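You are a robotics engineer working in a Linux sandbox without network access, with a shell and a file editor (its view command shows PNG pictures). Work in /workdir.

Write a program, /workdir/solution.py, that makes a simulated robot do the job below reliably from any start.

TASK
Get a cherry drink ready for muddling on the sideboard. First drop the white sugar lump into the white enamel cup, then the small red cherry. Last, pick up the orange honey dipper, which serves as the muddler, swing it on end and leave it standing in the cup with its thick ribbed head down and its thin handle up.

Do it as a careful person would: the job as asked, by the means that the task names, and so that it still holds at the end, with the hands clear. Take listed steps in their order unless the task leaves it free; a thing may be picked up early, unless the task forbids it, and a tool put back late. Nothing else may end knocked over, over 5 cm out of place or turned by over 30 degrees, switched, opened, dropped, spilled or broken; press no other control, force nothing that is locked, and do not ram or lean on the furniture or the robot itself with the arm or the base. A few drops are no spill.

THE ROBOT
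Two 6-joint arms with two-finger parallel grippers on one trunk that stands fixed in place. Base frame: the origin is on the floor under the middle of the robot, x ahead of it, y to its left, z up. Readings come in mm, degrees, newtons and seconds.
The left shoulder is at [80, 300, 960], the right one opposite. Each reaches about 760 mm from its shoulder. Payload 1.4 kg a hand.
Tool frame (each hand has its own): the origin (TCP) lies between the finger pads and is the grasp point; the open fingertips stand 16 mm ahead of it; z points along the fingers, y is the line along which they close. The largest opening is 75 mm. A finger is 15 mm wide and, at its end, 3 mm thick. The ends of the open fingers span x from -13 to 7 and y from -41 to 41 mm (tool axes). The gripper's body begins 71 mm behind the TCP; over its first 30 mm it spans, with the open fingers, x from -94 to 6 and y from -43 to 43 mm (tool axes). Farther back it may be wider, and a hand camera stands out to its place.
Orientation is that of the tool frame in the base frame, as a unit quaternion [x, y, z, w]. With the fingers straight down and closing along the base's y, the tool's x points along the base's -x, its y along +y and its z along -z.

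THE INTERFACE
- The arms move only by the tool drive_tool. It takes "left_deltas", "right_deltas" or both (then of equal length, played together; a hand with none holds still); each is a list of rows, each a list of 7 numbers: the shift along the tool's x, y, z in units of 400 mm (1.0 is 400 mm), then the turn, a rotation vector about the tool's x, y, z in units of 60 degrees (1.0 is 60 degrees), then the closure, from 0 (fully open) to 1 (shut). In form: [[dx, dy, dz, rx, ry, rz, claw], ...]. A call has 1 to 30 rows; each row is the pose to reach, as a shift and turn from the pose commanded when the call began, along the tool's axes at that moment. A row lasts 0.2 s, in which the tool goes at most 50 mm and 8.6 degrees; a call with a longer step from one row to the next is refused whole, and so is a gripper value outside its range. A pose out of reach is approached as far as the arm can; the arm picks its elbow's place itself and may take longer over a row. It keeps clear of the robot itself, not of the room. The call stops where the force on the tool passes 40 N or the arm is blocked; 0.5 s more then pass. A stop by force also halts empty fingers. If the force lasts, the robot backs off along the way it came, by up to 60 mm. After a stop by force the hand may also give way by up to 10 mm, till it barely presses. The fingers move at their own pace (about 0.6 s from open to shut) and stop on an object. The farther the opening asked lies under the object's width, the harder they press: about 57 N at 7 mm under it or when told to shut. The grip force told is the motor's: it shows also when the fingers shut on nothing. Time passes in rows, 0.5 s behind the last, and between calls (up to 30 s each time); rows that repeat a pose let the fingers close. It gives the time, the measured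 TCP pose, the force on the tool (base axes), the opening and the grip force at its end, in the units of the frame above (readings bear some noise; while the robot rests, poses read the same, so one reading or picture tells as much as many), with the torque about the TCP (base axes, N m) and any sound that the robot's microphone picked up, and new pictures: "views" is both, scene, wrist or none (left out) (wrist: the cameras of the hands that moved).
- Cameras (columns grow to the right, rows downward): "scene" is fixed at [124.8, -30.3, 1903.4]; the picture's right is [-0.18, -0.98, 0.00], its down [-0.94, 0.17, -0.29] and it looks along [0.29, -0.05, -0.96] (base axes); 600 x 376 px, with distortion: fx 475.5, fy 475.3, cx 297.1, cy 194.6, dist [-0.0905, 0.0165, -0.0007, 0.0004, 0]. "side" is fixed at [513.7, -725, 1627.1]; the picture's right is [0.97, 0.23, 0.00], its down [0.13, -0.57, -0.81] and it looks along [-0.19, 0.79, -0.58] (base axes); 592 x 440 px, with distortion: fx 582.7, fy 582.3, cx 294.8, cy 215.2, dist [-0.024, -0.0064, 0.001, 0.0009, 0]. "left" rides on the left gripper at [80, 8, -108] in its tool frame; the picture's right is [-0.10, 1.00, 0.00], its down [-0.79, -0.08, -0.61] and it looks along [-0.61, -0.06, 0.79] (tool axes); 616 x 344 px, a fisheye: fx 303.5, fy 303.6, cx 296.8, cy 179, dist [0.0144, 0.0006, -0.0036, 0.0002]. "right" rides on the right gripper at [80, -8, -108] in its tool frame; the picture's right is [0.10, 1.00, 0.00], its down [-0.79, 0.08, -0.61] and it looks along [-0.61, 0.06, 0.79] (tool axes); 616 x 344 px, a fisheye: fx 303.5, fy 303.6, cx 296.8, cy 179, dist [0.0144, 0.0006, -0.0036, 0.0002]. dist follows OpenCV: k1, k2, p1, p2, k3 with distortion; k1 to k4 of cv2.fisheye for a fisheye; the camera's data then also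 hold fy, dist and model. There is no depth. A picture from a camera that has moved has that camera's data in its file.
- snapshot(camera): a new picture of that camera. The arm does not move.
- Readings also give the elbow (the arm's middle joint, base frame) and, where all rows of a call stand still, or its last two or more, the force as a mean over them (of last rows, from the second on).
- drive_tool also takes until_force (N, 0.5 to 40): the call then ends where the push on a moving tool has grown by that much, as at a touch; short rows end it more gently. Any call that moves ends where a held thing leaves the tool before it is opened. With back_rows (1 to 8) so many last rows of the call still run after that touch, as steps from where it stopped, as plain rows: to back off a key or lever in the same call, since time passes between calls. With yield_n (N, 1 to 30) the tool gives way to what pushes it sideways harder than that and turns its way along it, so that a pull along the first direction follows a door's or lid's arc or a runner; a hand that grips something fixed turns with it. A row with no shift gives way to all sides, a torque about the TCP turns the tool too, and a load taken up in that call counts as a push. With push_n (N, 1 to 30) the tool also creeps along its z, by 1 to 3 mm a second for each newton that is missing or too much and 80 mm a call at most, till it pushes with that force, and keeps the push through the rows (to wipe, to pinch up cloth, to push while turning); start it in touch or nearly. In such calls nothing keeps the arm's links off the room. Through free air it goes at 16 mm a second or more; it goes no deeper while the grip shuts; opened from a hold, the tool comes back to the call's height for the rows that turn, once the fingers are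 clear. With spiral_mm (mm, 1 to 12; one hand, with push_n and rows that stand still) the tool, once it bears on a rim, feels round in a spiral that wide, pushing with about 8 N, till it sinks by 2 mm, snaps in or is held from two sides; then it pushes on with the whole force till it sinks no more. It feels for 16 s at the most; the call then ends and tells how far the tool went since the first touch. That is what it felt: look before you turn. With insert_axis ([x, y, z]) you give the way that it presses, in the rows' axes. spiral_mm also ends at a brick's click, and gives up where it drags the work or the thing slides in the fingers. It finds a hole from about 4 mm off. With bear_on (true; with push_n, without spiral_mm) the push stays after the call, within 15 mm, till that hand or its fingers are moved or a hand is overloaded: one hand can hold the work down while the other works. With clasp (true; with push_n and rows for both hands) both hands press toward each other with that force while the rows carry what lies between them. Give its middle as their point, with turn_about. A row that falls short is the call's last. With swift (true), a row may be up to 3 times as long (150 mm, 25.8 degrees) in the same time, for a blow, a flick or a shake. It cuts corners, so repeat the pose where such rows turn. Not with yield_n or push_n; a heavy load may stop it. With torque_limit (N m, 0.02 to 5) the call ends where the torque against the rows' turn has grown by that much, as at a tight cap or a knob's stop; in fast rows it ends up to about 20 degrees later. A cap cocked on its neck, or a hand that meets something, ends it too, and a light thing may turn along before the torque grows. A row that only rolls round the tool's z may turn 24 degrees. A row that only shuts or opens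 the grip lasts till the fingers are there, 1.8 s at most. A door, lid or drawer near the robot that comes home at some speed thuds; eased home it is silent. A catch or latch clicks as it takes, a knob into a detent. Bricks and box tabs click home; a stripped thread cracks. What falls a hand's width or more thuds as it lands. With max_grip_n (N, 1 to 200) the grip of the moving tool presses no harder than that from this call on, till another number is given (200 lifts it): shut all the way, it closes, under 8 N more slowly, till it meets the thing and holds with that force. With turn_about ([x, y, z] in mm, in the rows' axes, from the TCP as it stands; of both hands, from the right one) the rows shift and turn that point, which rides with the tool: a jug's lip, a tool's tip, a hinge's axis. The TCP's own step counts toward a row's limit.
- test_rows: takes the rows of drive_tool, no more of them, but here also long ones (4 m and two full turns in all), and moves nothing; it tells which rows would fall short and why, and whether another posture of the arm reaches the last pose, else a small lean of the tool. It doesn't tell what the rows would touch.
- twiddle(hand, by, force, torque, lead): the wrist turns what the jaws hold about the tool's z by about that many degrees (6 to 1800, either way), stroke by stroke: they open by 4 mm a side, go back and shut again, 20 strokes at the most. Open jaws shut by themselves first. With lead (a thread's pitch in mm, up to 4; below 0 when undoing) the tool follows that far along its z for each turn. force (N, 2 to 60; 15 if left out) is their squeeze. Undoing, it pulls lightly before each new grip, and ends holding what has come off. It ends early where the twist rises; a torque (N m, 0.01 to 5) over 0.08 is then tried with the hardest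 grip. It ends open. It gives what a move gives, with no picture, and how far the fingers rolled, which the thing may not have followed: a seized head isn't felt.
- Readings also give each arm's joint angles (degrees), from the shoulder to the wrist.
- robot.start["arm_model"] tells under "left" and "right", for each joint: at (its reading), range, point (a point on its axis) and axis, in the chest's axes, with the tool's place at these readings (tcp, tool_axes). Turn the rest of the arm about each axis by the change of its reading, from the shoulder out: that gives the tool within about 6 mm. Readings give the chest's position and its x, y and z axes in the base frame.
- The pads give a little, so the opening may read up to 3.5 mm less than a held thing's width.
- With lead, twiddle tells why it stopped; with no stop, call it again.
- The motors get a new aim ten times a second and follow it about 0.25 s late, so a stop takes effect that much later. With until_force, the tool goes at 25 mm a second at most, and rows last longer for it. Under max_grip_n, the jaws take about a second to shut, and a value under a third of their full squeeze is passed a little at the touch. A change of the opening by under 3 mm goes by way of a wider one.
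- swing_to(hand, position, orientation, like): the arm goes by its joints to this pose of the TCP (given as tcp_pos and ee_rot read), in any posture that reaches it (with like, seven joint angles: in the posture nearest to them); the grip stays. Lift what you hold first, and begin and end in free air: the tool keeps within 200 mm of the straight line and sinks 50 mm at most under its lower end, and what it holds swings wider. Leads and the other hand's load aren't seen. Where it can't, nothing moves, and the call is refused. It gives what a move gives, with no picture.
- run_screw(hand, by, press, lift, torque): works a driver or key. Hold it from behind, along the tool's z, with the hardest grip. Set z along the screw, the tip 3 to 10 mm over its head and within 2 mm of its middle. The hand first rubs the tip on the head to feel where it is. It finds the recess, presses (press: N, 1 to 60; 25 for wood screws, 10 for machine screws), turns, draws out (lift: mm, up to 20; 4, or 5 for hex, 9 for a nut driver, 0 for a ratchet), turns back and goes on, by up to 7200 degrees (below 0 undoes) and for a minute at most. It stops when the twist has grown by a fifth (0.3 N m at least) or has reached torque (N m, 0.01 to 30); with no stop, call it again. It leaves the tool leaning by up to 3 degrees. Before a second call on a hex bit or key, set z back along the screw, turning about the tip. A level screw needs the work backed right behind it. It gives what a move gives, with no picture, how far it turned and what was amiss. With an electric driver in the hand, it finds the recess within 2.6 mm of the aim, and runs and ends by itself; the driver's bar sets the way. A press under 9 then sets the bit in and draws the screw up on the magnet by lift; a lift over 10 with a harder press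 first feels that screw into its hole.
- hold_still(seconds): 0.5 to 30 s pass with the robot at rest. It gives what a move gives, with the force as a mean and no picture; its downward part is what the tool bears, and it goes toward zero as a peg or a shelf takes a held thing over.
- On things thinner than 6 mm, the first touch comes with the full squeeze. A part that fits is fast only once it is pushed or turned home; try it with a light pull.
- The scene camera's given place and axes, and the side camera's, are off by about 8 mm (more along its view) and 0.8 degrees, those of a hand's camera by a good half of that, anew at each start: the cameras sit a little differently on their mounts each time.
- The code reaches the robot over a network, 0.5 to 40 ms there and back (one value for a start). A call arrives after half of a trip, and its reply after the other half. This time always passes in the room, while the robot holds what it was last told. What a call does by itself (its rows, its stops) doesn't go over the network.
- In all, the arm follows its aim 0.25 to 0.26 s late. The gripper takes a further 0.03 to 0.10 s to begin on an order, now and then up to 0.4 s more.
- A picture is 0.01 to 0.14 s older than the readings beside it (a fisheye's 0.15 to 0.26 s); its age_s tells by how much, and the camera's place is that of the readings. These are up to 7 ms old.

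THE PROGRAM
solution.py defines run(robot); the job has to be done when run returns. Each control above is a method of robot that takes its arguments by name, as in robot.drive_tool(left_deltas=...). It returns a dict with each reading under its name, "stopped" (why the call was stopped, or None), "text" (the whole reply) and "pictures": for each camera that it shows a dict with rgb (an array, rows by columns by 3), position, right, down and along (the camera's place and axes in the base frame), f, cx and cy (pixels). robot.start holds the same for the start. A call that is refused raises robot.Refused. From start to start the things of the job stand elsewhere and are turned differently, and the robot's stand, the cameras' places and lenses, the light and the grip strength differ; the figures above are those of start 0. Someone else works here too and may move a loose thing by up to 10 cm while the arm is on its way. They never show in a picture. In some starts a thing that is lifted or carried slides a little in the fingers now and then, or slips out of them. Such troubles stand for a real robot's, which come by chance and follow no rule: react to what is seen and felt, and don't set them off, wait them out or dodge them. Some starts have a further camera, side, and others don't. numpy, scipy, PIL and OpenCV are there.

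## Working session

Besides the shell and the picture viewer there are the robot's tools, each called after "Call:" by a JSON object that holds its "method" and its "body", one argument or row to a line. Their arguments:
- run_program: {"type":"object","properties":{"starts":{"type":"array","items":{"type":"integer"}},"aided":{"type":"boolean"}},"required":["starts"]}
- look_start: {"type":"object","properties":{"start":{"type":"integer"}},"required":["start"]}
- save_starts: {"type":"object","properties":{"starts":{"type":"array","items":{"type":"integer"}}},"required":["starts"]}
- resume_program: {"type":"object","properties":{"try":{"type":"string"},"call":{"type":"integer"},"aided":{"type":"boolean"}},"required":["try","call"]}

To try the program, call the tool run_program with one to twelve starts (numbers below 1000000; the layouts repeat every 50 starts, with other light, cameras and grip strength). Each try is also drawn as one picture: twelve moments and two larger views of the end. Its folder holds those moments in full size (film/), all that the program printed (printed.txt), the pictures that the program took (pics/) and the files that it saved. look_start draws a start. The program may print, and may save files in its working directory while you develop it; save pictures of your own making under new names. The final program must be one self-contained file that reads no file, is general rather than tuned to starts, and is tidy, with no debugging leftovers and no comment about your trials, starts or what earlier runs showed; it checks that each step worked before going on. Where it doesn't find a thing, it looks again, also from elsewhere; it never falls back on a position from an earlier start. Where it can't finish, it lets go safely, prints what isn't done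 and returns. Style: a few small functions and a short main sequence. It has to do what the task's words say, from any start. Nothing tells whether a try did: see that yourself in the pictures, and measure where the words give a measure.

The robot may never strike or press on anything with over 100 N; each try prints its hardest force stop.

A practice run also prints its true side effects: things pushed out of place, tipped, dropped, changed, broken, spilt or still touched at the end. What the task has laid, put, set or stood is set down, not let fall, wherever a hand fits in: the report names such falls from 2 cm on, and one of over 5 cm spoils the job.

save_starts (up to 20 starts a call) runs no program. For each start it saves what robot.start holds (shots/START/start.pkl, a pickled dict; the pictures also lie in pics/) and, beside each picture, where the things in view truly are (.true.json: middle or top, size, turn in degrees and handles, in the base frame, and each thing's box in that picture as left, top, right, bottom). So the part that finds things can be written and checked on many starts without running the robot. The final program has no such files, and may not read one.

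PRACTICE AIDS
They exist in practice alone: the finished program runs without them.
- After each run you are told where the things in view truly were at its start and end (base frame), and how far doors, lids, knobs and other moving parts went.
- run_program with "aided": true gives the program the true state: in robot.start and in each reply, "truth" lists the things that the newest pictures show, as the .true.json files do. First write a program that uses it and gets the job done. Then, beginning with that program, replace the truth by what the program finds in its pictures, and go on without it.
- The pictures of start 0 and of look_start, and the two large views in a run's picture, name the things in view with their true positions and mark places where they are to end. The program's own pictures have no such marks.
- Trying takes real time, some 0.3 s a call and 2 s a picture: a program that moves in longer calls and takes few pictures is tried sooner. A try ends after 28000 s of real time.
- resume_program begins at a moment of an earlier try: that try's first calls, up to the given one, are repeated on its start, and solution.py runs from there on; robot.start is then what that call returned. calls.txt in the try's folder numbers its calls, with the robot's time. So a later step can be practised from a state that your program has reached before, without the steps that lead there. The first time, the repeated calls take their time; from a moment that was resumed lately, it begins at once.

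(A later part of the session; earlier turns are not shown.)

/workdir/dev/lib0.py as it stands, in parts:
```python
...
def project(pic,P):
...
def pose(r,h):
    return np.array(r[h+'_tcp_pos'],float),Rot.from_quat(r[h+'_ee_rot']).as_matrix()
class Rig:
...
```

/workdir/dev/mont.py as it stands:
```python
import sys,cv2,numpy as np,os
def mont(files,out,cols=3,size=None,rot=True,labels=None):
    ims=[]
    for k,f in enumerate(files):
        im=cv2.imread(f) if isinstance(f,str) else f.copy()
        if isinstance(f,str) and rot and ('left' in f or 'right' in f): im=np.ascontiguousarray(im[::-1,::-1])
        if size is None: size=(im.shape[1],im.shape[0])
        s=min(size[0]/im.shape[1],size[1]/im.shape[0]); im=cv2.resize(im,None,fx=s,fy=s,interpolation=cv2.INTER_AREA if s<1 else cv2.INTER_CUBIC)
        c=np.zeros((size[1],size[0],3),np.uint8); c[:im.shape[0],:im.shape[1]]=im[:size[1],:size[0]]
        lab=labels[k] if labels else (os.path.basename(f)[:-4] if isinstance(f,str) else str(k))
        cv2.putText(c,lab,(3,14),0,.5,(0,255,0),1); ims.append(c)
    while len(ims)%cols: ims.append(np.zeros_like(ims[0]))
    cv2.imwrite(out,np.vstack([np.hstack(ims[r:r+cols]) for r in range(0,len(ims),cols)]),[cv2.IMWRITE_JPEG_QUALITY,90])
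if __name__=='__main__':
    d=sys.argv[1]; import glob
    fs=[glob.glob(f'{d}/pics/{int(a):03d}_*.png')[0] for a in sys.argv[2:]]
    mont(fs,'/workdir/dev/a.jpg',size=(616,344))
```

Call:
{"method": "run_program", "body": {
  "starts": [2,5,10,27],
  "aided": true
}}

```text
start 2: the program ran to its end; ended at 52 s after 47 calls; force stops 0; side effects: none; picture: runs/004_start2/film.png
truly, at the start (base frame, mm): sugar lump middle [404.0, 228.0, 896.0], turned 77.0 degrees; enamel cup middle [501.0, -23.0, 925.0], turned -45.0 degrees; cherry middle [474.0, 79.0, 900.0], turned -84.0 degrees; honey dipper middle [484.0, -134.0, 906.0], turned 179.0 degrees; boiled potato middle [386.0, -390.0, 913.0], turned 72.0 degrees; boiled potato middle [446.0, -390.0, 913.0], turned 99.0 degrees; boiled potato dish middle [446.0, -390.0, 902.0], turned -90.0 degrees; ricer saucer middle [463.0, -540.0, 910.0], turned -90.0 degrees; potato ricer middle [479.0, -540.0, 983.0], turned -90.0 degrees; boiled potato middle [506.0, -390.0, 913.0], turned 81.0 degrees; left sideboard drawer middle [438.0, 170.0, 774.0], slid to 0.0 (shut 0.0, open 256.0); right sideboard drawer middle [438.0, -370.0, 774.0], slid to 0.0 (shut 0.0, open 256.0); potato ricer lever middle [571.0, -540.0, 1211.0], turned to 98.0 degrees (shut 0.0, open 98.0)
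truly, at the end (base frame, mm): sugar lump middle [404.0, 228.0, 896.0], turned 77.0 degrees; enamel cup middle [501.0, -23.0, 925.0], turned -45.0 degrees; cherry middle [474.0, 79.0, 900.0], turned -84.0 degrees; honey dipper middle [484.0, -134.0, 906.0], turned 179.0 degrees; boiled potato middle [386.0, -390.0, 913.0], turned 72.0 degrees; boiled potato middle [446.0, -390.0, 913.0], turned 99.0 degrees; boiled potato dish middle [446.0, -390.0, 902.0], turned -90.0 degrees; boiled potato middle [506.0, -390.0, 913.0], turned 81.0 degrees; right sideboard drawer middle [438.0, -370.0, 774.0], slid to 0.0 (shut 0.0, open 256.0); left sideboard drawer middle [438.0, 170.0, 774.0], slid to 0.0 (shut 0.0, open 256.0); ricer saucer middle [463.0, -540.0, 910.0], turned -90.0 degrees; potato ricer middle [479.0, -540.0, 983.0], turned -90.0 degrees; potato ricer lever middle [571.0, -540.0, 1211.0], turned to 98.0 degrees (shut 0.0, open 98.0)
truly, parts that move: left sideboard drawer slides from 0 (shut) to 256 (open) mm: 0 at the start, 0 to 0 on the way, 0 at the end; right sideboard drawer slides from 0 (shut) to 256 (open) mm: 0 at the start, 0 to 0 on the way, 0 at the end; potato ricer lever turns from 0 (shut) to 98 (open) degrees: 98 at the start, 98 to 98 on the way, 98 at the end; nutmeg drawer slides from 0 (shut) to 98 (open) mm: 0 at the start, 0 to 0 on the way, 0 at the end; bay leaf drawer slides from 0 (shut) to 98 (open) mm: 0 at the start, 0 to 0 on the way, 0 at the end; cinnamon drawer slides from 0 (shut) to 98 (open) mm: 0 at the start, 0 to 0 on the way, 0 at the end; star anise drawer slides from 0 (shut) to 98 (open) mm: 0 at the start, 0 to 0 on the way, 0 at the end
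 -0.4  0.3] F [-9.4, 1.4, -5.2] w 75.5 stop None
look left t 22.0 err [-0.7 -0.4  2.9] [ 0.3 -0.5  0.3] F [-4.9, 0.9, -2.1] w 75.5 stop None
skip 380 -80 10
skip 380 -80 -15
look left t 23.7 err [ 0.1  0.7 -4.1] [ 0.4  0.6 -0.4] F [2.3, -0.9, 1.5] w 75.5 stop None
look left t 24.4 err [-0.1  0.6 -4. ] [ 0.4  0.6 -0.4] F [2.4, -1.2, 0.5] w 75.5 stop None
home left t 26.3 err [ 0.8 -1.2 -0.3] [0.1 0.1 0.1] F [-1.3, -2.2, -1.5] w 75.5 stop None
mid right t 28.3 err [0.7 1.5 1.6] [0.2 0.4 0.3] F [5.6, -0.8, 3.1] w 75.1 stop None
look right t 30.1 err [-1.  -1.1  0.2] [ 0.1 -0.2 -0.2] F [-3.9, -2.4, -4.0] w 75.1 stop None
look right t 30.8 err [-1.1 -1.   0.2] [ 0.1 -0.2 -0.2] F [-1.7, -1.8, -3.1] w 75.1 stop None
look right t 31.9 err [-1.1 -1.2  1.2] [ 0.2 -0.1 -0.2] F [1.7, 1.0, 0.2] w 75.1 stop None
look right t 32.6 err [-1.2 -1.   1. ] [ 0.  -0.2 -0.1] F [-1.7, -1.8, -1.7] w 75.1 stop None
look right t 33.7 err [ 0.8 -0.3 -2.1] [-0.5  0.3 -0.3] F [5.9, 4.7, 2.6] w 75.1 stop None
look right t 34.5 err [ 0.3  0.1 -2.9] [-0.6  0.4 -0.2] F [4.2, 2.7, 1.3] w 75.1 stop None
look right t 35.8 err [ 0.5  0.2 -2.2] [-0.5  0.4 -0.2] F [3.6, 1.8, 1.7] w 75.1 stop None
look right t 36.5 err [ 0.5  0.2 -2.4] [-0.5  0.4 -0.2] F [2.4, 2.2, 0.7] w 75.1 stop None
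look right t 37.6 err [ 0.3 -0.2 -1.8] [-0.7  0.6 -0.3] F [2.7, 2.4, 2.0] w 75.1 stop None
look right t 38.3 err [ 0.2 -0.2 -1.9] [-0.7  0.6 -0.3] F [2.9, 2.3, 0.6] w 75.1 stop None
look right t 40.1 err [-1.1 -1.1  1.4] [ 0.3 -0.3  0.1] F [-7.7, -3.6, -4.7] w 75.1 stop None
look right t 40.8 err [-0.4 -0.9  2.4] [ 0.3 -0.3  0. ] F [-5.0, -2.6, -2.7] w 75.1 stop None
look right t 41.9 err [-2.6 -4.2  3.1] [-0.3  0.  -0.2] F [-5.4, -3.1, -1.6] w 75.1 stop None
look right t 42.6 err [-2.7 -4.1  3.3] [-0.3  0.  -0.2] F [-4.9, -4.1, -2.0] w 75.1 stop None
look right t 43.9 err [ 3.3  0.  -3.3] [-0.   0.3  0.3] F [5.7, 5.2, 2.4] w 75.1 stop None
look right t 44.6 err [ 2.8  0.5 -3.5] [-0.   0.2  0.4] F [4.0, 2.8, 0.6] w 75.1 stop None
look right t 46.8 err [-1.3 -0.7  1. ] [-0.  -0.5 -0.3] F [-9.1, -1.1, -4.8] w 75.1 stop None
look right t 47.5 err [-0.7 -1.6  1.3] [-0.1 -0.6 -0.5] F [-3.7, 0.4, -1.9] w 75.1 stop None
skip 380 80 10
skip 380 80 -15
look right t 49.2 err [ 0.4  0.4 -2.3] [-0.2  0.6  0.2] F [5.1, 2.7, 2.9] w 75.1 stop None
look right t 49.9 err [ 0.2  0.5 -2.4] [-0.2  0.7  0.2] F [4.6, 2.0, 2.4] w 75.1 stop None
home right t 51.9 err [ 2.1 -0.6 -0.2] [ 0.  -0.3 -0.2] F [1.8, 0.5, -0.3] w 75.1 stop None

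start 5: the program ran to its end; ended at 54 s after 47 calls; force stops 0; side effects: none; picture: runs/004_start5/film.png
truly, at the start (base frame, mm): sugar lump middle [455.0, 146.0, 896.0], turned -40.0 degrees; enamel cup middle [636.0, 47.0, 925.0], turned -37.0 degrees; cherry middle [488.0, 237.0, 900.0], turned -175.0 degrees; honey dipper middle [501.0, 23.0, 906.0], turned 130.0 degrees; boiled potato middle [486.0, -340.0, 913.0], turned 72.0 degrees; boiled potato dish middle [546.0, -340.0, 902.0], turned -90.0 degrees; boiled potato middle [546.0, -340.0, 913.0], turned 99.0 degrees; right sideboard drawer middle [538.0, -320.0, 774.0], slid to 0.0 (shut 0.0, open 256.0); left sideboard drawer middle [538.0, 220.0, 774.0], slid to 0.0 (shut 0.0, open 256.0); boiled potato middle [606.0, -340.0, 913.0], turned 81.0 degrees; ricer saucer middle [563.0, -490.0, 910.0], turned -90.0 degrees; potato ricer middle [579.0, -490.0, 983.0], turned -90.0 degrees
truly, at the end (base frame, mm): sugar lump middle [455.0, 146.0, 896.0], turned -40.0 degrees; enamel cup middle [714.0, 15.0, 925.0], turned -40.0 degrees; cherry middle [488.0, 237.0, 900.0], turned -175.0 degrees; honey dipper middle [501.0, 23.0, 906.0], turned 130.0 degrees; boiled potato middle [486.0, -340.0, 913.0], turned 72.0 degrees; boiled potato middle [546.0, -340.0, 913.0], turned 99.0 degrees; boiled potato dish middle [546.0, -340.0, 902.0], turned -90.0 degrees; boiled potato middle [606.0, -340.0, 913.0], turned 81.0 degrees; right sideboard drawer middle [538.0, -320.0, 774.0], slid to 0.0 (shut 0.0, open 256.0); ricer saucer middle [563.0, -490.0, 910.0], turned -90.0 degrees; left sideboard drawer middle [538.0, 220.0, 774.0], slid to 0.0 (shut 0.0, open 256.0);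 potato ricer middle [579.0, -490.0, 983.0], turned -90.0 degrees
truly, parts that move: right sideboard drawer slides from 0 (shut) to 256 (open) mm: 0 at the start, 0 to 0 on the way, 0 at the end; left sideboard drawer slides from 0 (shut) to 256 (open) mm: 0 at the start, 0 to 0 on the way, 0 at the end; nutmeg drawer slides from 0 (shut) to 98 (open) mm: 0 at the start, 0 to 0 on the way, 0 at the end; bay leaf drawer slides from 0 (shut) to 98 (open) mm: 0 at the start, 0 to 0 on the way, 0 at the end; cinnamon drawer slides from 0 (shut) to 98 (open) mm: 0 at the start, 0 to 0 on the way, 0 at the end; star anise drawer slides from 0 (shut) to 98 (open) mm: 0 at the start, 0 to 0 on the way, 0 at the end; potato ricer lever turns from 0 (shut) to 98 (open) degrees: 98 at the start, 98 to 98 on the way, 98 at the end
3  0.4] F [-8.8, -0.1, -5.3] w 75.0 stop None
look left t 23.8 err [-1.6  1.   1.3] [ 0.3 -0.4  0.2] F [-5.4, -0.5, -3.0] w 75.0 stop None
skip 380 -80 10
skip 380 -80 -15
look left t 25.5 err [ 0.8  1.1 -2.7] [ 0.   0.4 -0.2] F [7.1, -1.4, 2.9] w 75.0 stop None
look left t 26.3 err [ 0.7  1.  -2.9] [ 0.1  0.5 -0.3] F [4.1, -1.0, 1.9] w 75.0 stop None
home left t 28.0 err [ 3.4 -0.4  0.6] [-0.1 -0.4  0.2] F [4.2, -1.9, 1.8] w 75.0 stop None
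mid right t 29.2 err [-0.2  0.7 -0.2] [0.4 0.5 0.3] F [4.4, -0.4, 3.4] w 75.3 stop None
look right t 30.9 err [-0.2 -0.8 -0.9] [ 0.1 -0.3 -0.3] F [-4.9, -3.3, -3.6] w 75.3 stop None
look right t 31.7 err [-0.2 -0.7 -0.8] [ 0.1 -0.3 -0.3] F [-3.0, -3.1, -2.9] w 75.3 stop None
look right t 32.8 err [-3.9  0.9  1.3] [ 0.  -0.  -0.2] F [-4.4, -2.5, -2.0] w 75.3 stop None
look right t 33.6 err [-3.9  1.   1.3] [ 0.  -0.  -0.2] F [-2.6, -1.8, -1.9] w 75.3 stop None
look right t 34.8 err [-0.7  1.7 -1.9] [-0.1  0.8 -0.2] F [0.6, -0.4, -0.1] w 75.3 stop None
look right t 35.5 err [-0.9  2.1 -1.9] [-0.1  0.8 -0.2] F [2.4, 0.9, 2.0] w 75.3 stop None
look right t 36.9 err [ 0.6  1.7 -1.1] [0.1 0.7 0.2] F [4.8, 3.3, 2.7] w 75.3 stop None
look right t 37.6 err [-0.1  1.6 -2.2] [0.  0.6 0.1] F [2.8, 1.0, 1.6] w 75.3 stop None
look right t 38.8 err [-0.1  1.  -1.3] [ 0.1  0.5 -0.1] F [3.0, 0.3, 1.7] w 75.3 stop None
look right t 39.5 err [-0.1  0.9 -1.3] [ 0.1  0.5 -0.1] F [2.3, 1.6, 0.7] w 75.3 stop None
look right t 41.3 err [-2.7 -0.5  1.3] [ 0.2 -0.6  0.1] F [-7.2, -4.4, -3.4] w 75.3 stop None
look right t 42.0 err [-2.6 -0.4  1.4] [ 0.2 -0.6  0.1] F [-6.0, -2.4, -2.0] w 75.3 stop None
look right t 43.2 err [-1.8  0.8  3.6] [ 0.2 -0.3 -0.1] F [4.8, 3.6, 2.4] w 75.3 stop None
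look right t 44.0 err [-1.7  1.   3.4] [ 0.3 -0.2  0. ] F [-1.8, -0.3, 0.3] w 75.3 stop None
look right t 45.3 err [-0.1  2.5 -6.5] [-0.3  0.5  0.6] F [5.0, 3.5, 0.4] w 75.3 stop None
look right t 46.1 err [-0.8  2.9 -6.5] [-0.2  0.5  0.7] F [1.7, 2.0, 0.2] w 75.3 stop None
look right t 48.2 err [-1.6 -0.7  0.7] [-0.3 -0.4 -0.1] F [-8.1, -0.6, -5.2] w 75.3 stop None
look right t 49.0 err [-1.5 -1.1  0.8] [-0.3 -0.4 -0.2] F [-4.7, -0.8, -2.2] w 75.3 stop None
skip 380 80 10
skip 380 80 -15
look right t 50.8 err [-1.4 -1.6 -2.4] [-0.2  0.6  0.4] F [3.0, 1.2, -0.1] w 75.3 stop None
look right t 51.5 err [-1.5 -1.4 -2.5] [-0.2  0.6  0.5] F [3.9, 1.3, 0.9] w 75.3 stop None
home right t 53.5 err [ 0.6  0.2 -0.6] [-0.2  0.  -0.1] F [-0.2, 1.0, -0.3] w 75.3 stop None

start 10: the program ran to its end; ended at 52 s after 47 calls; force stops 0; side effects: none; picture: runs/004_start10/film.png
truly, at the start (base frame, mm): sugar lump middle [386.0, 160.0, 896.0], turned 116.0 degrees; enamel cup middle [583.0, 18.0, 925.0], turned -64.0 degrees; cherry middle [483.0, 107.0, 900.0], turned -72.0 degrees; honey dipper middle [604.0, -93.0, 906.0], turned 40.0 degrees; boiled potato dish middle [496.0, -340.0, 902.0], turned -90.0 degrees; boiled potato middle [496.0, -340.0, 913.0], turned 99.0 degrees; right sideboard drawer middle [488.0, -320.0, 774.0], slid to 0.0 (shut 0.0, open 256.0); left sideboard drawer middle [488.0, 220.0, 774.0], slid to 0.0 (shut 0.0, open 256.0); boiled potato middle [556.0, -340.0, 913.0], turned 81.0 degrees; ricer saucer middle [513.0, -490.0, 910.0], turned -90.0 degrees; potato ricer middle [529.0, -490.0, 983.0], turned -90.0 degrees
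truly, at the end (base frame, mm): sugar lump middle [386.0, 160.0, 896.0], turned 116.0 degrees; enamel cup middle [583.0, 18.0, 925.0], turned -64.0 degrees; cherry middle [483.0, 107.0, 900.0], turned -72.0 degrees; honey dipper middle [604.0, -93.0, 906.0], turned 40.0 degrees; boiled potato middle [436.0, -340.0, 913.0], turned 72.0 degrees; boiled potato middle [496.0, -340.0, 913.0], turned 99.0 degrees; boiled potato dish middle [496.0, -340.0, 902.0], turned -90.0 degrees; boiled potato middle [556.0, -340.0, 913.0], turned 81.0 degrees; ricer saucer middle [513.0, -490.0, 910.0], turned -90.0 degrees; right sideboard drawer middle [488.0, -320.0, 774.0], slid to 0.0 (shut 0.0, open 256.0); left sideboard drawer middle [488.0, 220.0, 774.0], slid to 0.0 (shut 0.0, open 256.0); potato ricer middle [529.0, -490.0, 983.0], turned -90.0 degrees; potato ricer lever middle [621.0, -490.0, 1211.0], turned to 98.0 degrees (shut 0.0, open 98.0)
truly, parts that move: right sideboard drawer slides from 0 (shut) to 256 (open) mm: 0 at the start, 0 to 0 on the way, 0 at the end; left sideboard drawer slides from 0 (shut) to 256 (open) mm: 0 at the start, 0 to 0 on the way, 0 at the end; potato ricer lever turns from 0 (shut) to 98 (open) degrees: 98 at the start, 98 to 98 on the way, 98 at the end; nutmeg drawer slides from 0 (shut) to 98 (open) mm: 0 at the start, 0 to 0 on the way, 0 at the end; bay leaf drawer slides from 0 (shut) to 98 (open) mm: 0 at the start, 0 to 0 on the way, 0 at the end; cinnamon drawer slides from 0 (shut) to 98 (open) mm: 0 at the start, 0 to 0 on the way, 0 at the end; star anise drawer slides from 0 (shut) to 98 (open) mm: 0 at the start, 0 to 0 on the way, 0 at the end; vanilla drawer slides from 0 (shut) to 98 (open) mm: 0 at the start, 0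 to 0 on the way, 0 at the end
0.1 -0.5 -0.1] F [-9.7, 0.8, -5.5] w 75.2 stop None
look left t 22.9 err [0.3 1.4 2.5] [ 0.1 -0.6  0.1] F [-5.9, 0.5, -2.4] w 75.2 stop None
skip 380 -80 10
skip 380 -80 -15
look left t 24.6 err [ 0.7  0.4 -2.8] [ 0.   0.7 -0.2] F [1.7, -0.6, 0.1] w 75.2 stop None
look left t 25.4 err [ 0.6  0.2 -2.8] [ 0.1  0.7 -0.4] F [3.9, -1.7, 1.6] w 75.2 stop None
home left t 27.1 err [ 0.8  0.3 -0.6] [ 0.4 -0.2 -0.1] F [0.8, -1.5, 0.1] w 75.2 stop None
mid right t 28.2 err [-0.2 -0.1 -0.1] [0.2 0.5 0. ] F [3.9, -0.5, 3.4] w 75.0 stop None
look right t 29.9 err [-1.9 -2.1 -1.1] [-0.  -0.4 -0.7] F [-4.6, -3.3, -4.6] w 75.0 stop None
look right t 30.7 err [-2.1 -1.7 -0.8] [-0.  -0.4 -0.6] F [-3.4, -3.0, -2.7] w 75.0 stop None
look right t 31.8 err [-2.7 -2.8  0.7] [-0.2 -0.2 -0.1] F [-7.1, -3.9, -4.6] w 75.0 stop None
look right t 32.5 err [-2.6 -2.7  0.8] [-0.2 -0.2 -0.1] F [-4.6, -2.3, -2.0] w 75.0 stop None
look right t 33.6 err [ 0.5  0.3 -1.7] [-0.3  0.7  0. ] F [3.9, 2.7, 2.3] w 75.0 stop None
look right t 34.4 err [ 0.4  0.2 -1.8] [-0.3  0.7  0. ] F [2.2, 1.9, 3.1] w 75.0 stop None
look right t 35.7 err [ 0.8  0.2 -1.6] [-0.1  0.5  0.1] F [5.1, 3.5, 1.0] w 75.0 stop None
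look right t 36.4 err [ 0.9 -0.  -1.8] [-0.2  0.6  0.1] F [1.8, 1.6, 0.5] w 75.0 stop None
look right t 37.5 err [ 0.6 -0.1 -1.2] [-0.3  0.5 -0. ] F [4.4, 1.4, 1.5] w 75.0 stop None
look right t 38.3 err [ 0.6 -0.1 -1.3] [-0.4  0.7 -0.2] F [3.1, 1.1, 0.5] w 75.0 stop None
look right t 40.0 err [-0.2 -0.9  1.4] [-0.1 -0.5  0.2] F [-6.8, -3.3, -3.8] w 75.0 stop None
look right t 40.7 err [-0.4 -0.5  1.5] [-0.1 -0.5  0.2] F [-4.1, -2.7, -2.5] w 75.0 stop None
look right t 41.9 err [-3.8 -1.   0.6] [-0.3  0.2 -0. ] F [-7.0, -3.4, -2.5] w 75.0 stop None
look right t 42.6 err [-3.9 -0.9  0.7] [-0.3  0.2 -0. ] F [-4.8, -3.8, -2.9] w 75.0 stop None
look right t 43.9 err [ 2.3  3.4 -3.6] [-0.1  0.1  0.6] F [6.1, 5.5, 3.2] w 75.0 stop None
look right t 44.6 err [ 2.1  3.7 -3.8] [-0.   0.2  0.8] F [2.8, 4.5, 2.3] w 75.0 stop None
look right t 46.8 err [-0.8  0.4 -1.1] [-0.3 -0.2 -0.3] F [3.0, 0.2, 1.6] w 75.0 stop None
look right t 47.5 err [-0.8  0.4 -1.3] [-0.3 -0.2 -0.3] F [-1.6, 0.3, -0.7] w 75.0 stop None
skip 380 80 10
skip 380 80 -15
look right t 49.2 err [ 0.1  1.  -3.8] [-0.1  0.6  0.2] F [6.5, 2.0, 1.6] w 75.0 stop None
look right t 49.9 err [ 0.   1.1 -3.9] [-0.   0.6  0.3] F [3.9, 1.1, 1.4] w 75.0 stop None
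home right t 51.9 err [1.3 1.1 1.9] [-0.1 -0.2 -0.1] F [4.7, 1.4, 2.6] w 75.0 stop None

start 27: the program ran to its end; ended at 53 s after 47 calls; force stops 0; side effects: none; picture: runs/004_start27/film.png
truly, at the start (base frame, mm): sugar lump middle [511.0, 159.0, 896.0], turned 11.0 degrees; enamel cup middle [596.0, 98.0, 925.0], turned -70.0 degrees; cherry middle [400.0, 211.0, 900.0], turned 32.0 degrees; honey dipper middle [591.0, -115.0, 906.0], turned -18.0 degrees; boiled potato middle [436.0, -290.0, 913.0], turned 72.0 degrees; boiled potato dish middle [496.0, -290.0, 902.0], turned -90.0 degrees; boiled potato middle [496.0, -290.0, 913.0], turned 99.0 degrees; right sideboard drawer middle [488.0, -270.0, 774.0], slid to 0.0 (shut 0.0, open 256.0); left sideboard drawer middle [488.0, 270.0, 774.0], slid to 0.0 (shut 0.0, open 256.0); ricer saucer middle [513.0, -440.0, 910.0], turned -90.0 degrees; boiled potato middle [556.0, -290.0, 913.0], turned 81.0 degrees; potato ricer middle [529.0, -440.0, 983.0], turned -90.0 degrees
truly, at the end (base frame, mm): sugar lump middle [511.0, 159.0, 896.0], turned 11.0 degrees; enamel cup middle [596.0, 98.0, 925.0], turned -70.0 degrees; cherry middle [400.0, 211.0, 900.0], turned 32.0 degrees; honey dipper middle [591.0, -115.0, 906.0], turned -18.0 degrees; boiled potato middle [436.0, -290.0, 913.0], turned 72.0 degrees; boiled potato middle [496.0, -290.0, 913.0], turned 99.0 degrees; boiled potato dish middle [496.0, -290.0, 902.0], turned -90.0 degrees; ricer saucer middle [513.0, -440.0, 910.0], turned -90.0 degrees; boiled potato middle [556.0, -290.0, 913.0], turned 81.0 degrees; potato ricer middle [529.0, -440.0, 983.0], turned -90.0 degrees; right sideboard drawer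 middle [488.0, -270.0, 774.0], slid to 0.0 (shut 0.0, open 256.0); left sideboard drawer middle [488.0, 270.0, 774.0], slid to 0.0 (shut 0.0, open 256.0); potato ricer lever middle [621.0, -440.0, 1211.0], turned to 98.0 degrees (shut 0.0, open 98.0)
truly, parts that move: right sideboard drawer slides from 0 (shut) to 256 (open) mm: 0 at the start, 0 to 0 on the way, 0 at the end; left sideboard drawer slides from 0 (shut) to 256 (open) mm: 0 at the start, 0 to 0 on the way, 0 at the end; potato ricer lever turns from 0 (shut) to 98 (open) degrees: 98 at the start, 98 to 98 on the way, 98 at the end; nutmeg drawer slides from 0 (shut) to 98 (open) mm: 0 at the start, 0 to 0 on the way, 0 at the end; bay leaf drawer slides from 0 (shut) to 98 (open) mm: 0 at the start, 0 to 0 on the way, 0 at the end; cinnamon drawer slides from 0 (shut) to 98 (open) mm: 0 at the start, 0 to 0 on the way, 0 at the end; star anise drawer slides from 0 (shut) to 98 (open) mm: 0 at the start, 0 to 0 on the way, 0 at the end; vanilla drawer slides from 0 (shut) to 98 (open) mm: 0 at the start, 0 to 0 on the way, 0 at the end
  0.5] F [-9.1, -0.4, -5.1] w 75.0 stop None
look left t 22.9 err [-0.5  0.6  1.9] [ 0.2 -0.3  0.5] F [-6.2, -0.7, -2.4] w 75.0 stop None
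skip 380 -80 10
skip 380 -80 -15
look left t 24.6 err [-1.6 -1.1 -3.2] [-0.   0.7 -0.2] F [7.0, -1.4, 3.4] w 75.0 stop None
look left t 25.4 err [-1.7 -1.3 -3.4] [-0.   0.7 -0.2] F [3.7, -0.4, 1.8] w 75.0 stop None
home left t 27.1 err [ 1.8 -2.2  0.2] [-0.1  0.  -0. ] F [4.6, -1.4, 2.9] w 75.0 stop None
mid right t 28.2 err [-0.6  0.4 -0.4] [0.2 0.6 0.1] F [0.6, 0.2, 0.3] w 75.0 stop None
look right t 30.2 err [ 1.  -2.6  0.8] [ 0.3 -0.3 -0.4] F [-5.4, -4.2, -3.2] w 75.0 stop None
look right t 30.9 err [ 1.1 -2.5  0.9] [ 0.3 -0.3 -0.4] F [-2.9, -2.2, -2.4] w 75.0 stop None
look right t 32.0 err [ 3.2 -1.6  0.2] [ 0.1 -0.1 -0.3] F [0.0, -0.9, -0.2] w 75.0 stop None
look right t 32.8 err [ 3.3 -1.6  0.1] [ 0.1 -0.1 -0.3] F [-3.3, -2.9, -1.3] w 75.0 stop None
look right t 33.9 err [ 3.  -0.5 -3.1] [-0.3  0.4 -0.2] F [0.9, -0.3, 0.0] w 75.0 stop None
look right t 34.6 err [ 3.1 -0.6 -3.1] [-0.3  0.4 -0.2] F [1.7, 0.4, 0.3] w 75.0 stop None
look right t 36.1 err [ 1.1  0.6 -2.1] [-0.4  0.5 -0. ] F [5.0, 3.4, 2.1] w 75.0 stop None
look right t 36.8 err [ 0.9 -0.1 -2.8] [-0.5  0.5 -0.1] F [3.1, 2.7, 0.9] w 75.0 stop None
look right t 37.9 err [ 0.5 -0.4 -1.9] [-0.6  0.4 -0.1] F [3.3, 2.9, 1.1] w 75.0 stop None
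look right t 38.7 err [ 0.5 -0.4 -2. ] [-0.7  0.5 -0.2] F [1.7, 2.5, 0.6] w 75.0 stop None
look right t 40.5 err [ 0.9 -1.3  2.6] [ 0.5 -0.2 -0.1] F [-5.8, -5.1, -4.5] w 75.0 stop None
look right t 41.2 err [ 0.8 -1.2  2.7] [ 0.4 -0.3 -0.1] F [-3.9, -2.7, -1.4] w 75.0 stop None
look right t 42.4 err [-0.2 -1.3  2.9] [-0.2 -0.2  0. ] F [-7.5, -5.9, -3.8] w 75.0 stop None
look right t 43.1 err [-0.3 -1.2  3. ] [-0.2 -0.2  0. ] F [-5.5, -3.7, -2.7] w 75.0 stop None
look right t 44.4 err [ 1.3  3.1 -3.4] [-0.   0.2  0.3] F [5.1, 6.7, 3.3] w 75.0 stop None
look right t 45.1 err [ 1.1  3.3 -3.6] [-0.   0.3  0.3] F [3.9, 4.4, 1.0] w 75.0 stop None
look right t 47.4 err [-2.1  0.7  1.4] [ 0.1 -0.3 -0.1] F [-0.3, 0.6, 0.4] w 75.0 stop None
look right t 48.1 err [-2.1  0.6  1.2] [-0.  -0.3 -0.2] F [-3.0, 0.0, -1.7] w 75.0 stop None
skip 380 80 10
skip 380 80 -15
look right t 49.8 err [ 1.1 -1.4 -3.1] [-0.2  0.6 -0. ] F [5.8, 2.9, 2.1] w 75.0 stop None
look right t 50.6 err [ 1.  -1.3 -3.2] [-0.2  0.8  0.1] F [4.4, 2.3, 1.7] w 75.0 stop None
home right t 52.5 err [ 1.9  1.3 -2.2] [ 0.1  0.  -0.2] F [2.4, 0.9, 0.9] w 75.0 stop None
```

```bash
cd /workdir
cat > dev/col.py <<'E'
import sys; sys.path.insert(0,'dev')
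from lib0 import *
import json
rows={}
for i in range(40):
    s=pickle.load(open(f'shots/{i}/start.pkl','rb'))
    for c in('scene','side'):
        p=s['pictures'][c]; im=p['rgb'].astype(float)
        for t in json.load(open(f'shots/{i}/pics/000_{c}.true.json'))['things']:
            if t['name'] not in('sugar lump','cherry','enamel cup','honey dipper'): continue
            l,tp,r,b=t['box']; cx,cy=(l+r)/2,(tp+b)/2
            if t['name']=='honey dipper':
                a=np.radians(t['yaw']); off=project(p,np.array(t['centre'])-25*np.array([np.cos(a),np.sin(a),0]))-project(p,t['centre']); cx+=off[0]; cy+=off[1]
            x,y=int(round(cx)),int(round(cy))
            if not(20<x<im.shape[1]-20 and 20<y<im.shape[0]-20): continue
            col=im[y-1:y+2,x-1:x+2].reshape(-1,3).mean(0)
            R=int(max(r-l,b-tp))+8
            bg=np.median(im[max(0,y-R):y+R,max(0,x-R):x+R].reshape(-1,3),0)
            rows.setdefault(t['name'],[]).append(np.r_[col,bg,np.array([cx,cy])-project(p,t['centre']) if t['name']!='honey dipper' else [0,0]])
np.set_printoptions(precision=2,suppress=True,linewidth=150)
for n,v in rows.items():
    v=np.array(v); L=np.log(v[:,:6]+4)
    f=np.c_[L[:,0]-L[:,3],(L[:,1]-L[:,0]),(L[:,2]-L[:,1]),(L[:,4]-L[:,3]),(L[:,5]-L[:,4])]
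    print(n,len(v),'rgb',np.median(v[:,:3],0),'bg',np.median(v[:,3:6],0),'pix err',v[:,6:].std(0),v[:,6:].mean(0))
    for q in(2,10,50,90,98): print('   ',q,'dR, G/R, B/G, bgG/R, bgB/G',np.percentile(f,q,0))
E
python3 dev/col.py
python3 - <<'E'
import sys; sys.path.insert(0,'/workdir/dev')
from lib0 import *
from mont import mont
ims=[]
for f in ['runs/003_start0/pics/011_left.png','runs/003_start0/pics/021_left.png','shots/13/pics/000_scene.png','shots/22/pics/000_scene.png']:
    im=cv2.imread(f)
    if 'left' in f: im=im[::-1,::-1]
    L=np.log(cv2.GaussianBlur(im.astype(np.float32),(0,0),.8)+4)
    g=lambda a,lo,hi: cv2.cvtColor((np.clip((a-lo)/(hi-lo),0,1)*255).astype(np.uint8),cv2.COLOR_GRAY2BGR)
    ims+=[np.ascontiguousarray(im),g(L[...,1]-L[...,2],-1.6,0),g(L[...,0]-L[...,1],-1.3,0.2)]
mont(ims,'dev/a.jpg',size=(560,330))
E
```

```text
sugar lump 80 rgb [235.06 217.56 197.06] bg [97.  47.5 27. ] pix err [3.39 3.65] [ 0.35 -0.37]
    2 dR, G/R, B/G, bgG/R, bgB/G [ 0.48 -0.2  -0.2  -0.78 -0.71]
    10 dR, G/R, B/G, bgG/R, bgB/G [ 0.6  -0.12 -0.15 -0.74 -0.67]
    50 dR, G/R, B/G, bgG/R, bgB/G [ 0.84 -0.08 -0.11 -0.66 -0.51]
    90 dR, G/R, B/G, bgG/R, bgB/G [ 0.99 -0.04 -0.07 -0.54 -0.39]
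    98 dR, G/R, B/G, bgG/R, bgB/G [ 1.07 -0.01 -0.04 -0.47 -0.36]
enamel cup 80 rgb [168.33 138.39 109.33] bg [96. 49. 27.] pix err [3.81 3.99] [ 1.18 -2.  ]
    2 dR, G/R, B/G, bgG/R, bgB/G [ 0.07 -0.36 -0.36 -0.75 -0.73]
    10 dR, G/R, B/G, bgG/R, bgB/G [ 0.2  -0.28 -0.31 -0.72 -0.67]
    50 dR, G/R, B/G, bgG/R, bgB/G [ 0.53 -0.19 -0.24 -0.65 -0.53]
    90 dR, G/R, B/G, bgG/R, bgB/G [ 0.66 -0.13 -0.18 -0.57 -0.41]
    98 dR, G/R, B/G, bgG/R, bgB/G [ 0.7  -0.11 -0.15 -0.47 -0.36]
cherry 80 rgb [114.56  27.78  22.44] bg [89.5 43.5 23.5] pix err [3.32 3.55] [ 0.44 -0.19]
    2 dR, G/R, B/G, bgG/R, bgB/G [-0.16 -1.92 -0.3  -0.84 -0.77]
    10 dR, G/R, B/G, bgG/R, bgB/G [-0.07 -1.68 -0.24 -0.76 -0.69]
    50 dR, G/R, B/G, bgG/R, bgB/G [ 0.23 -1.38 -0.14 -0.68 -0.55]
    90 dR, G/R, B/G, bgG/R, bgB/G [ 0.43 -1.05 -0.04 -0.6  -0.43]
    98 dR, G/R, B/G, bgG/R, bgB/G [ 0.56 -0.85 -0.01 -0.53 -0.39]
honey dipper 80 rgb [173.83  93.22  22.  ] bg [97.5 51.  28. ] pix err [0. 0.] [0. 0.]
    2 dR, G/R, B/G, bgG/R, bgB/G [ 0.04 -1.02 -2.22 -0.8  -0.72]
    10 dR, G/R, B/G, bgG/R, bgB/G [ 0.27 -0.86 -1.92 -0.73 -0.65]
    50 dR, G/R, B/G, bgG/R, bgB/G [ 0.54 -0.63 -1.36 -0.64 -0.52]
    90 dR, G/R, B/G, bgG/R, bgB/G [ 0.72 -0.52 -0.89 -0.5  -0.39]
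    98 dR, G/R, B/G, bgG/R, bgB/G [ 0.78 -0.39 -0.62 -0.42 -0.32]
```

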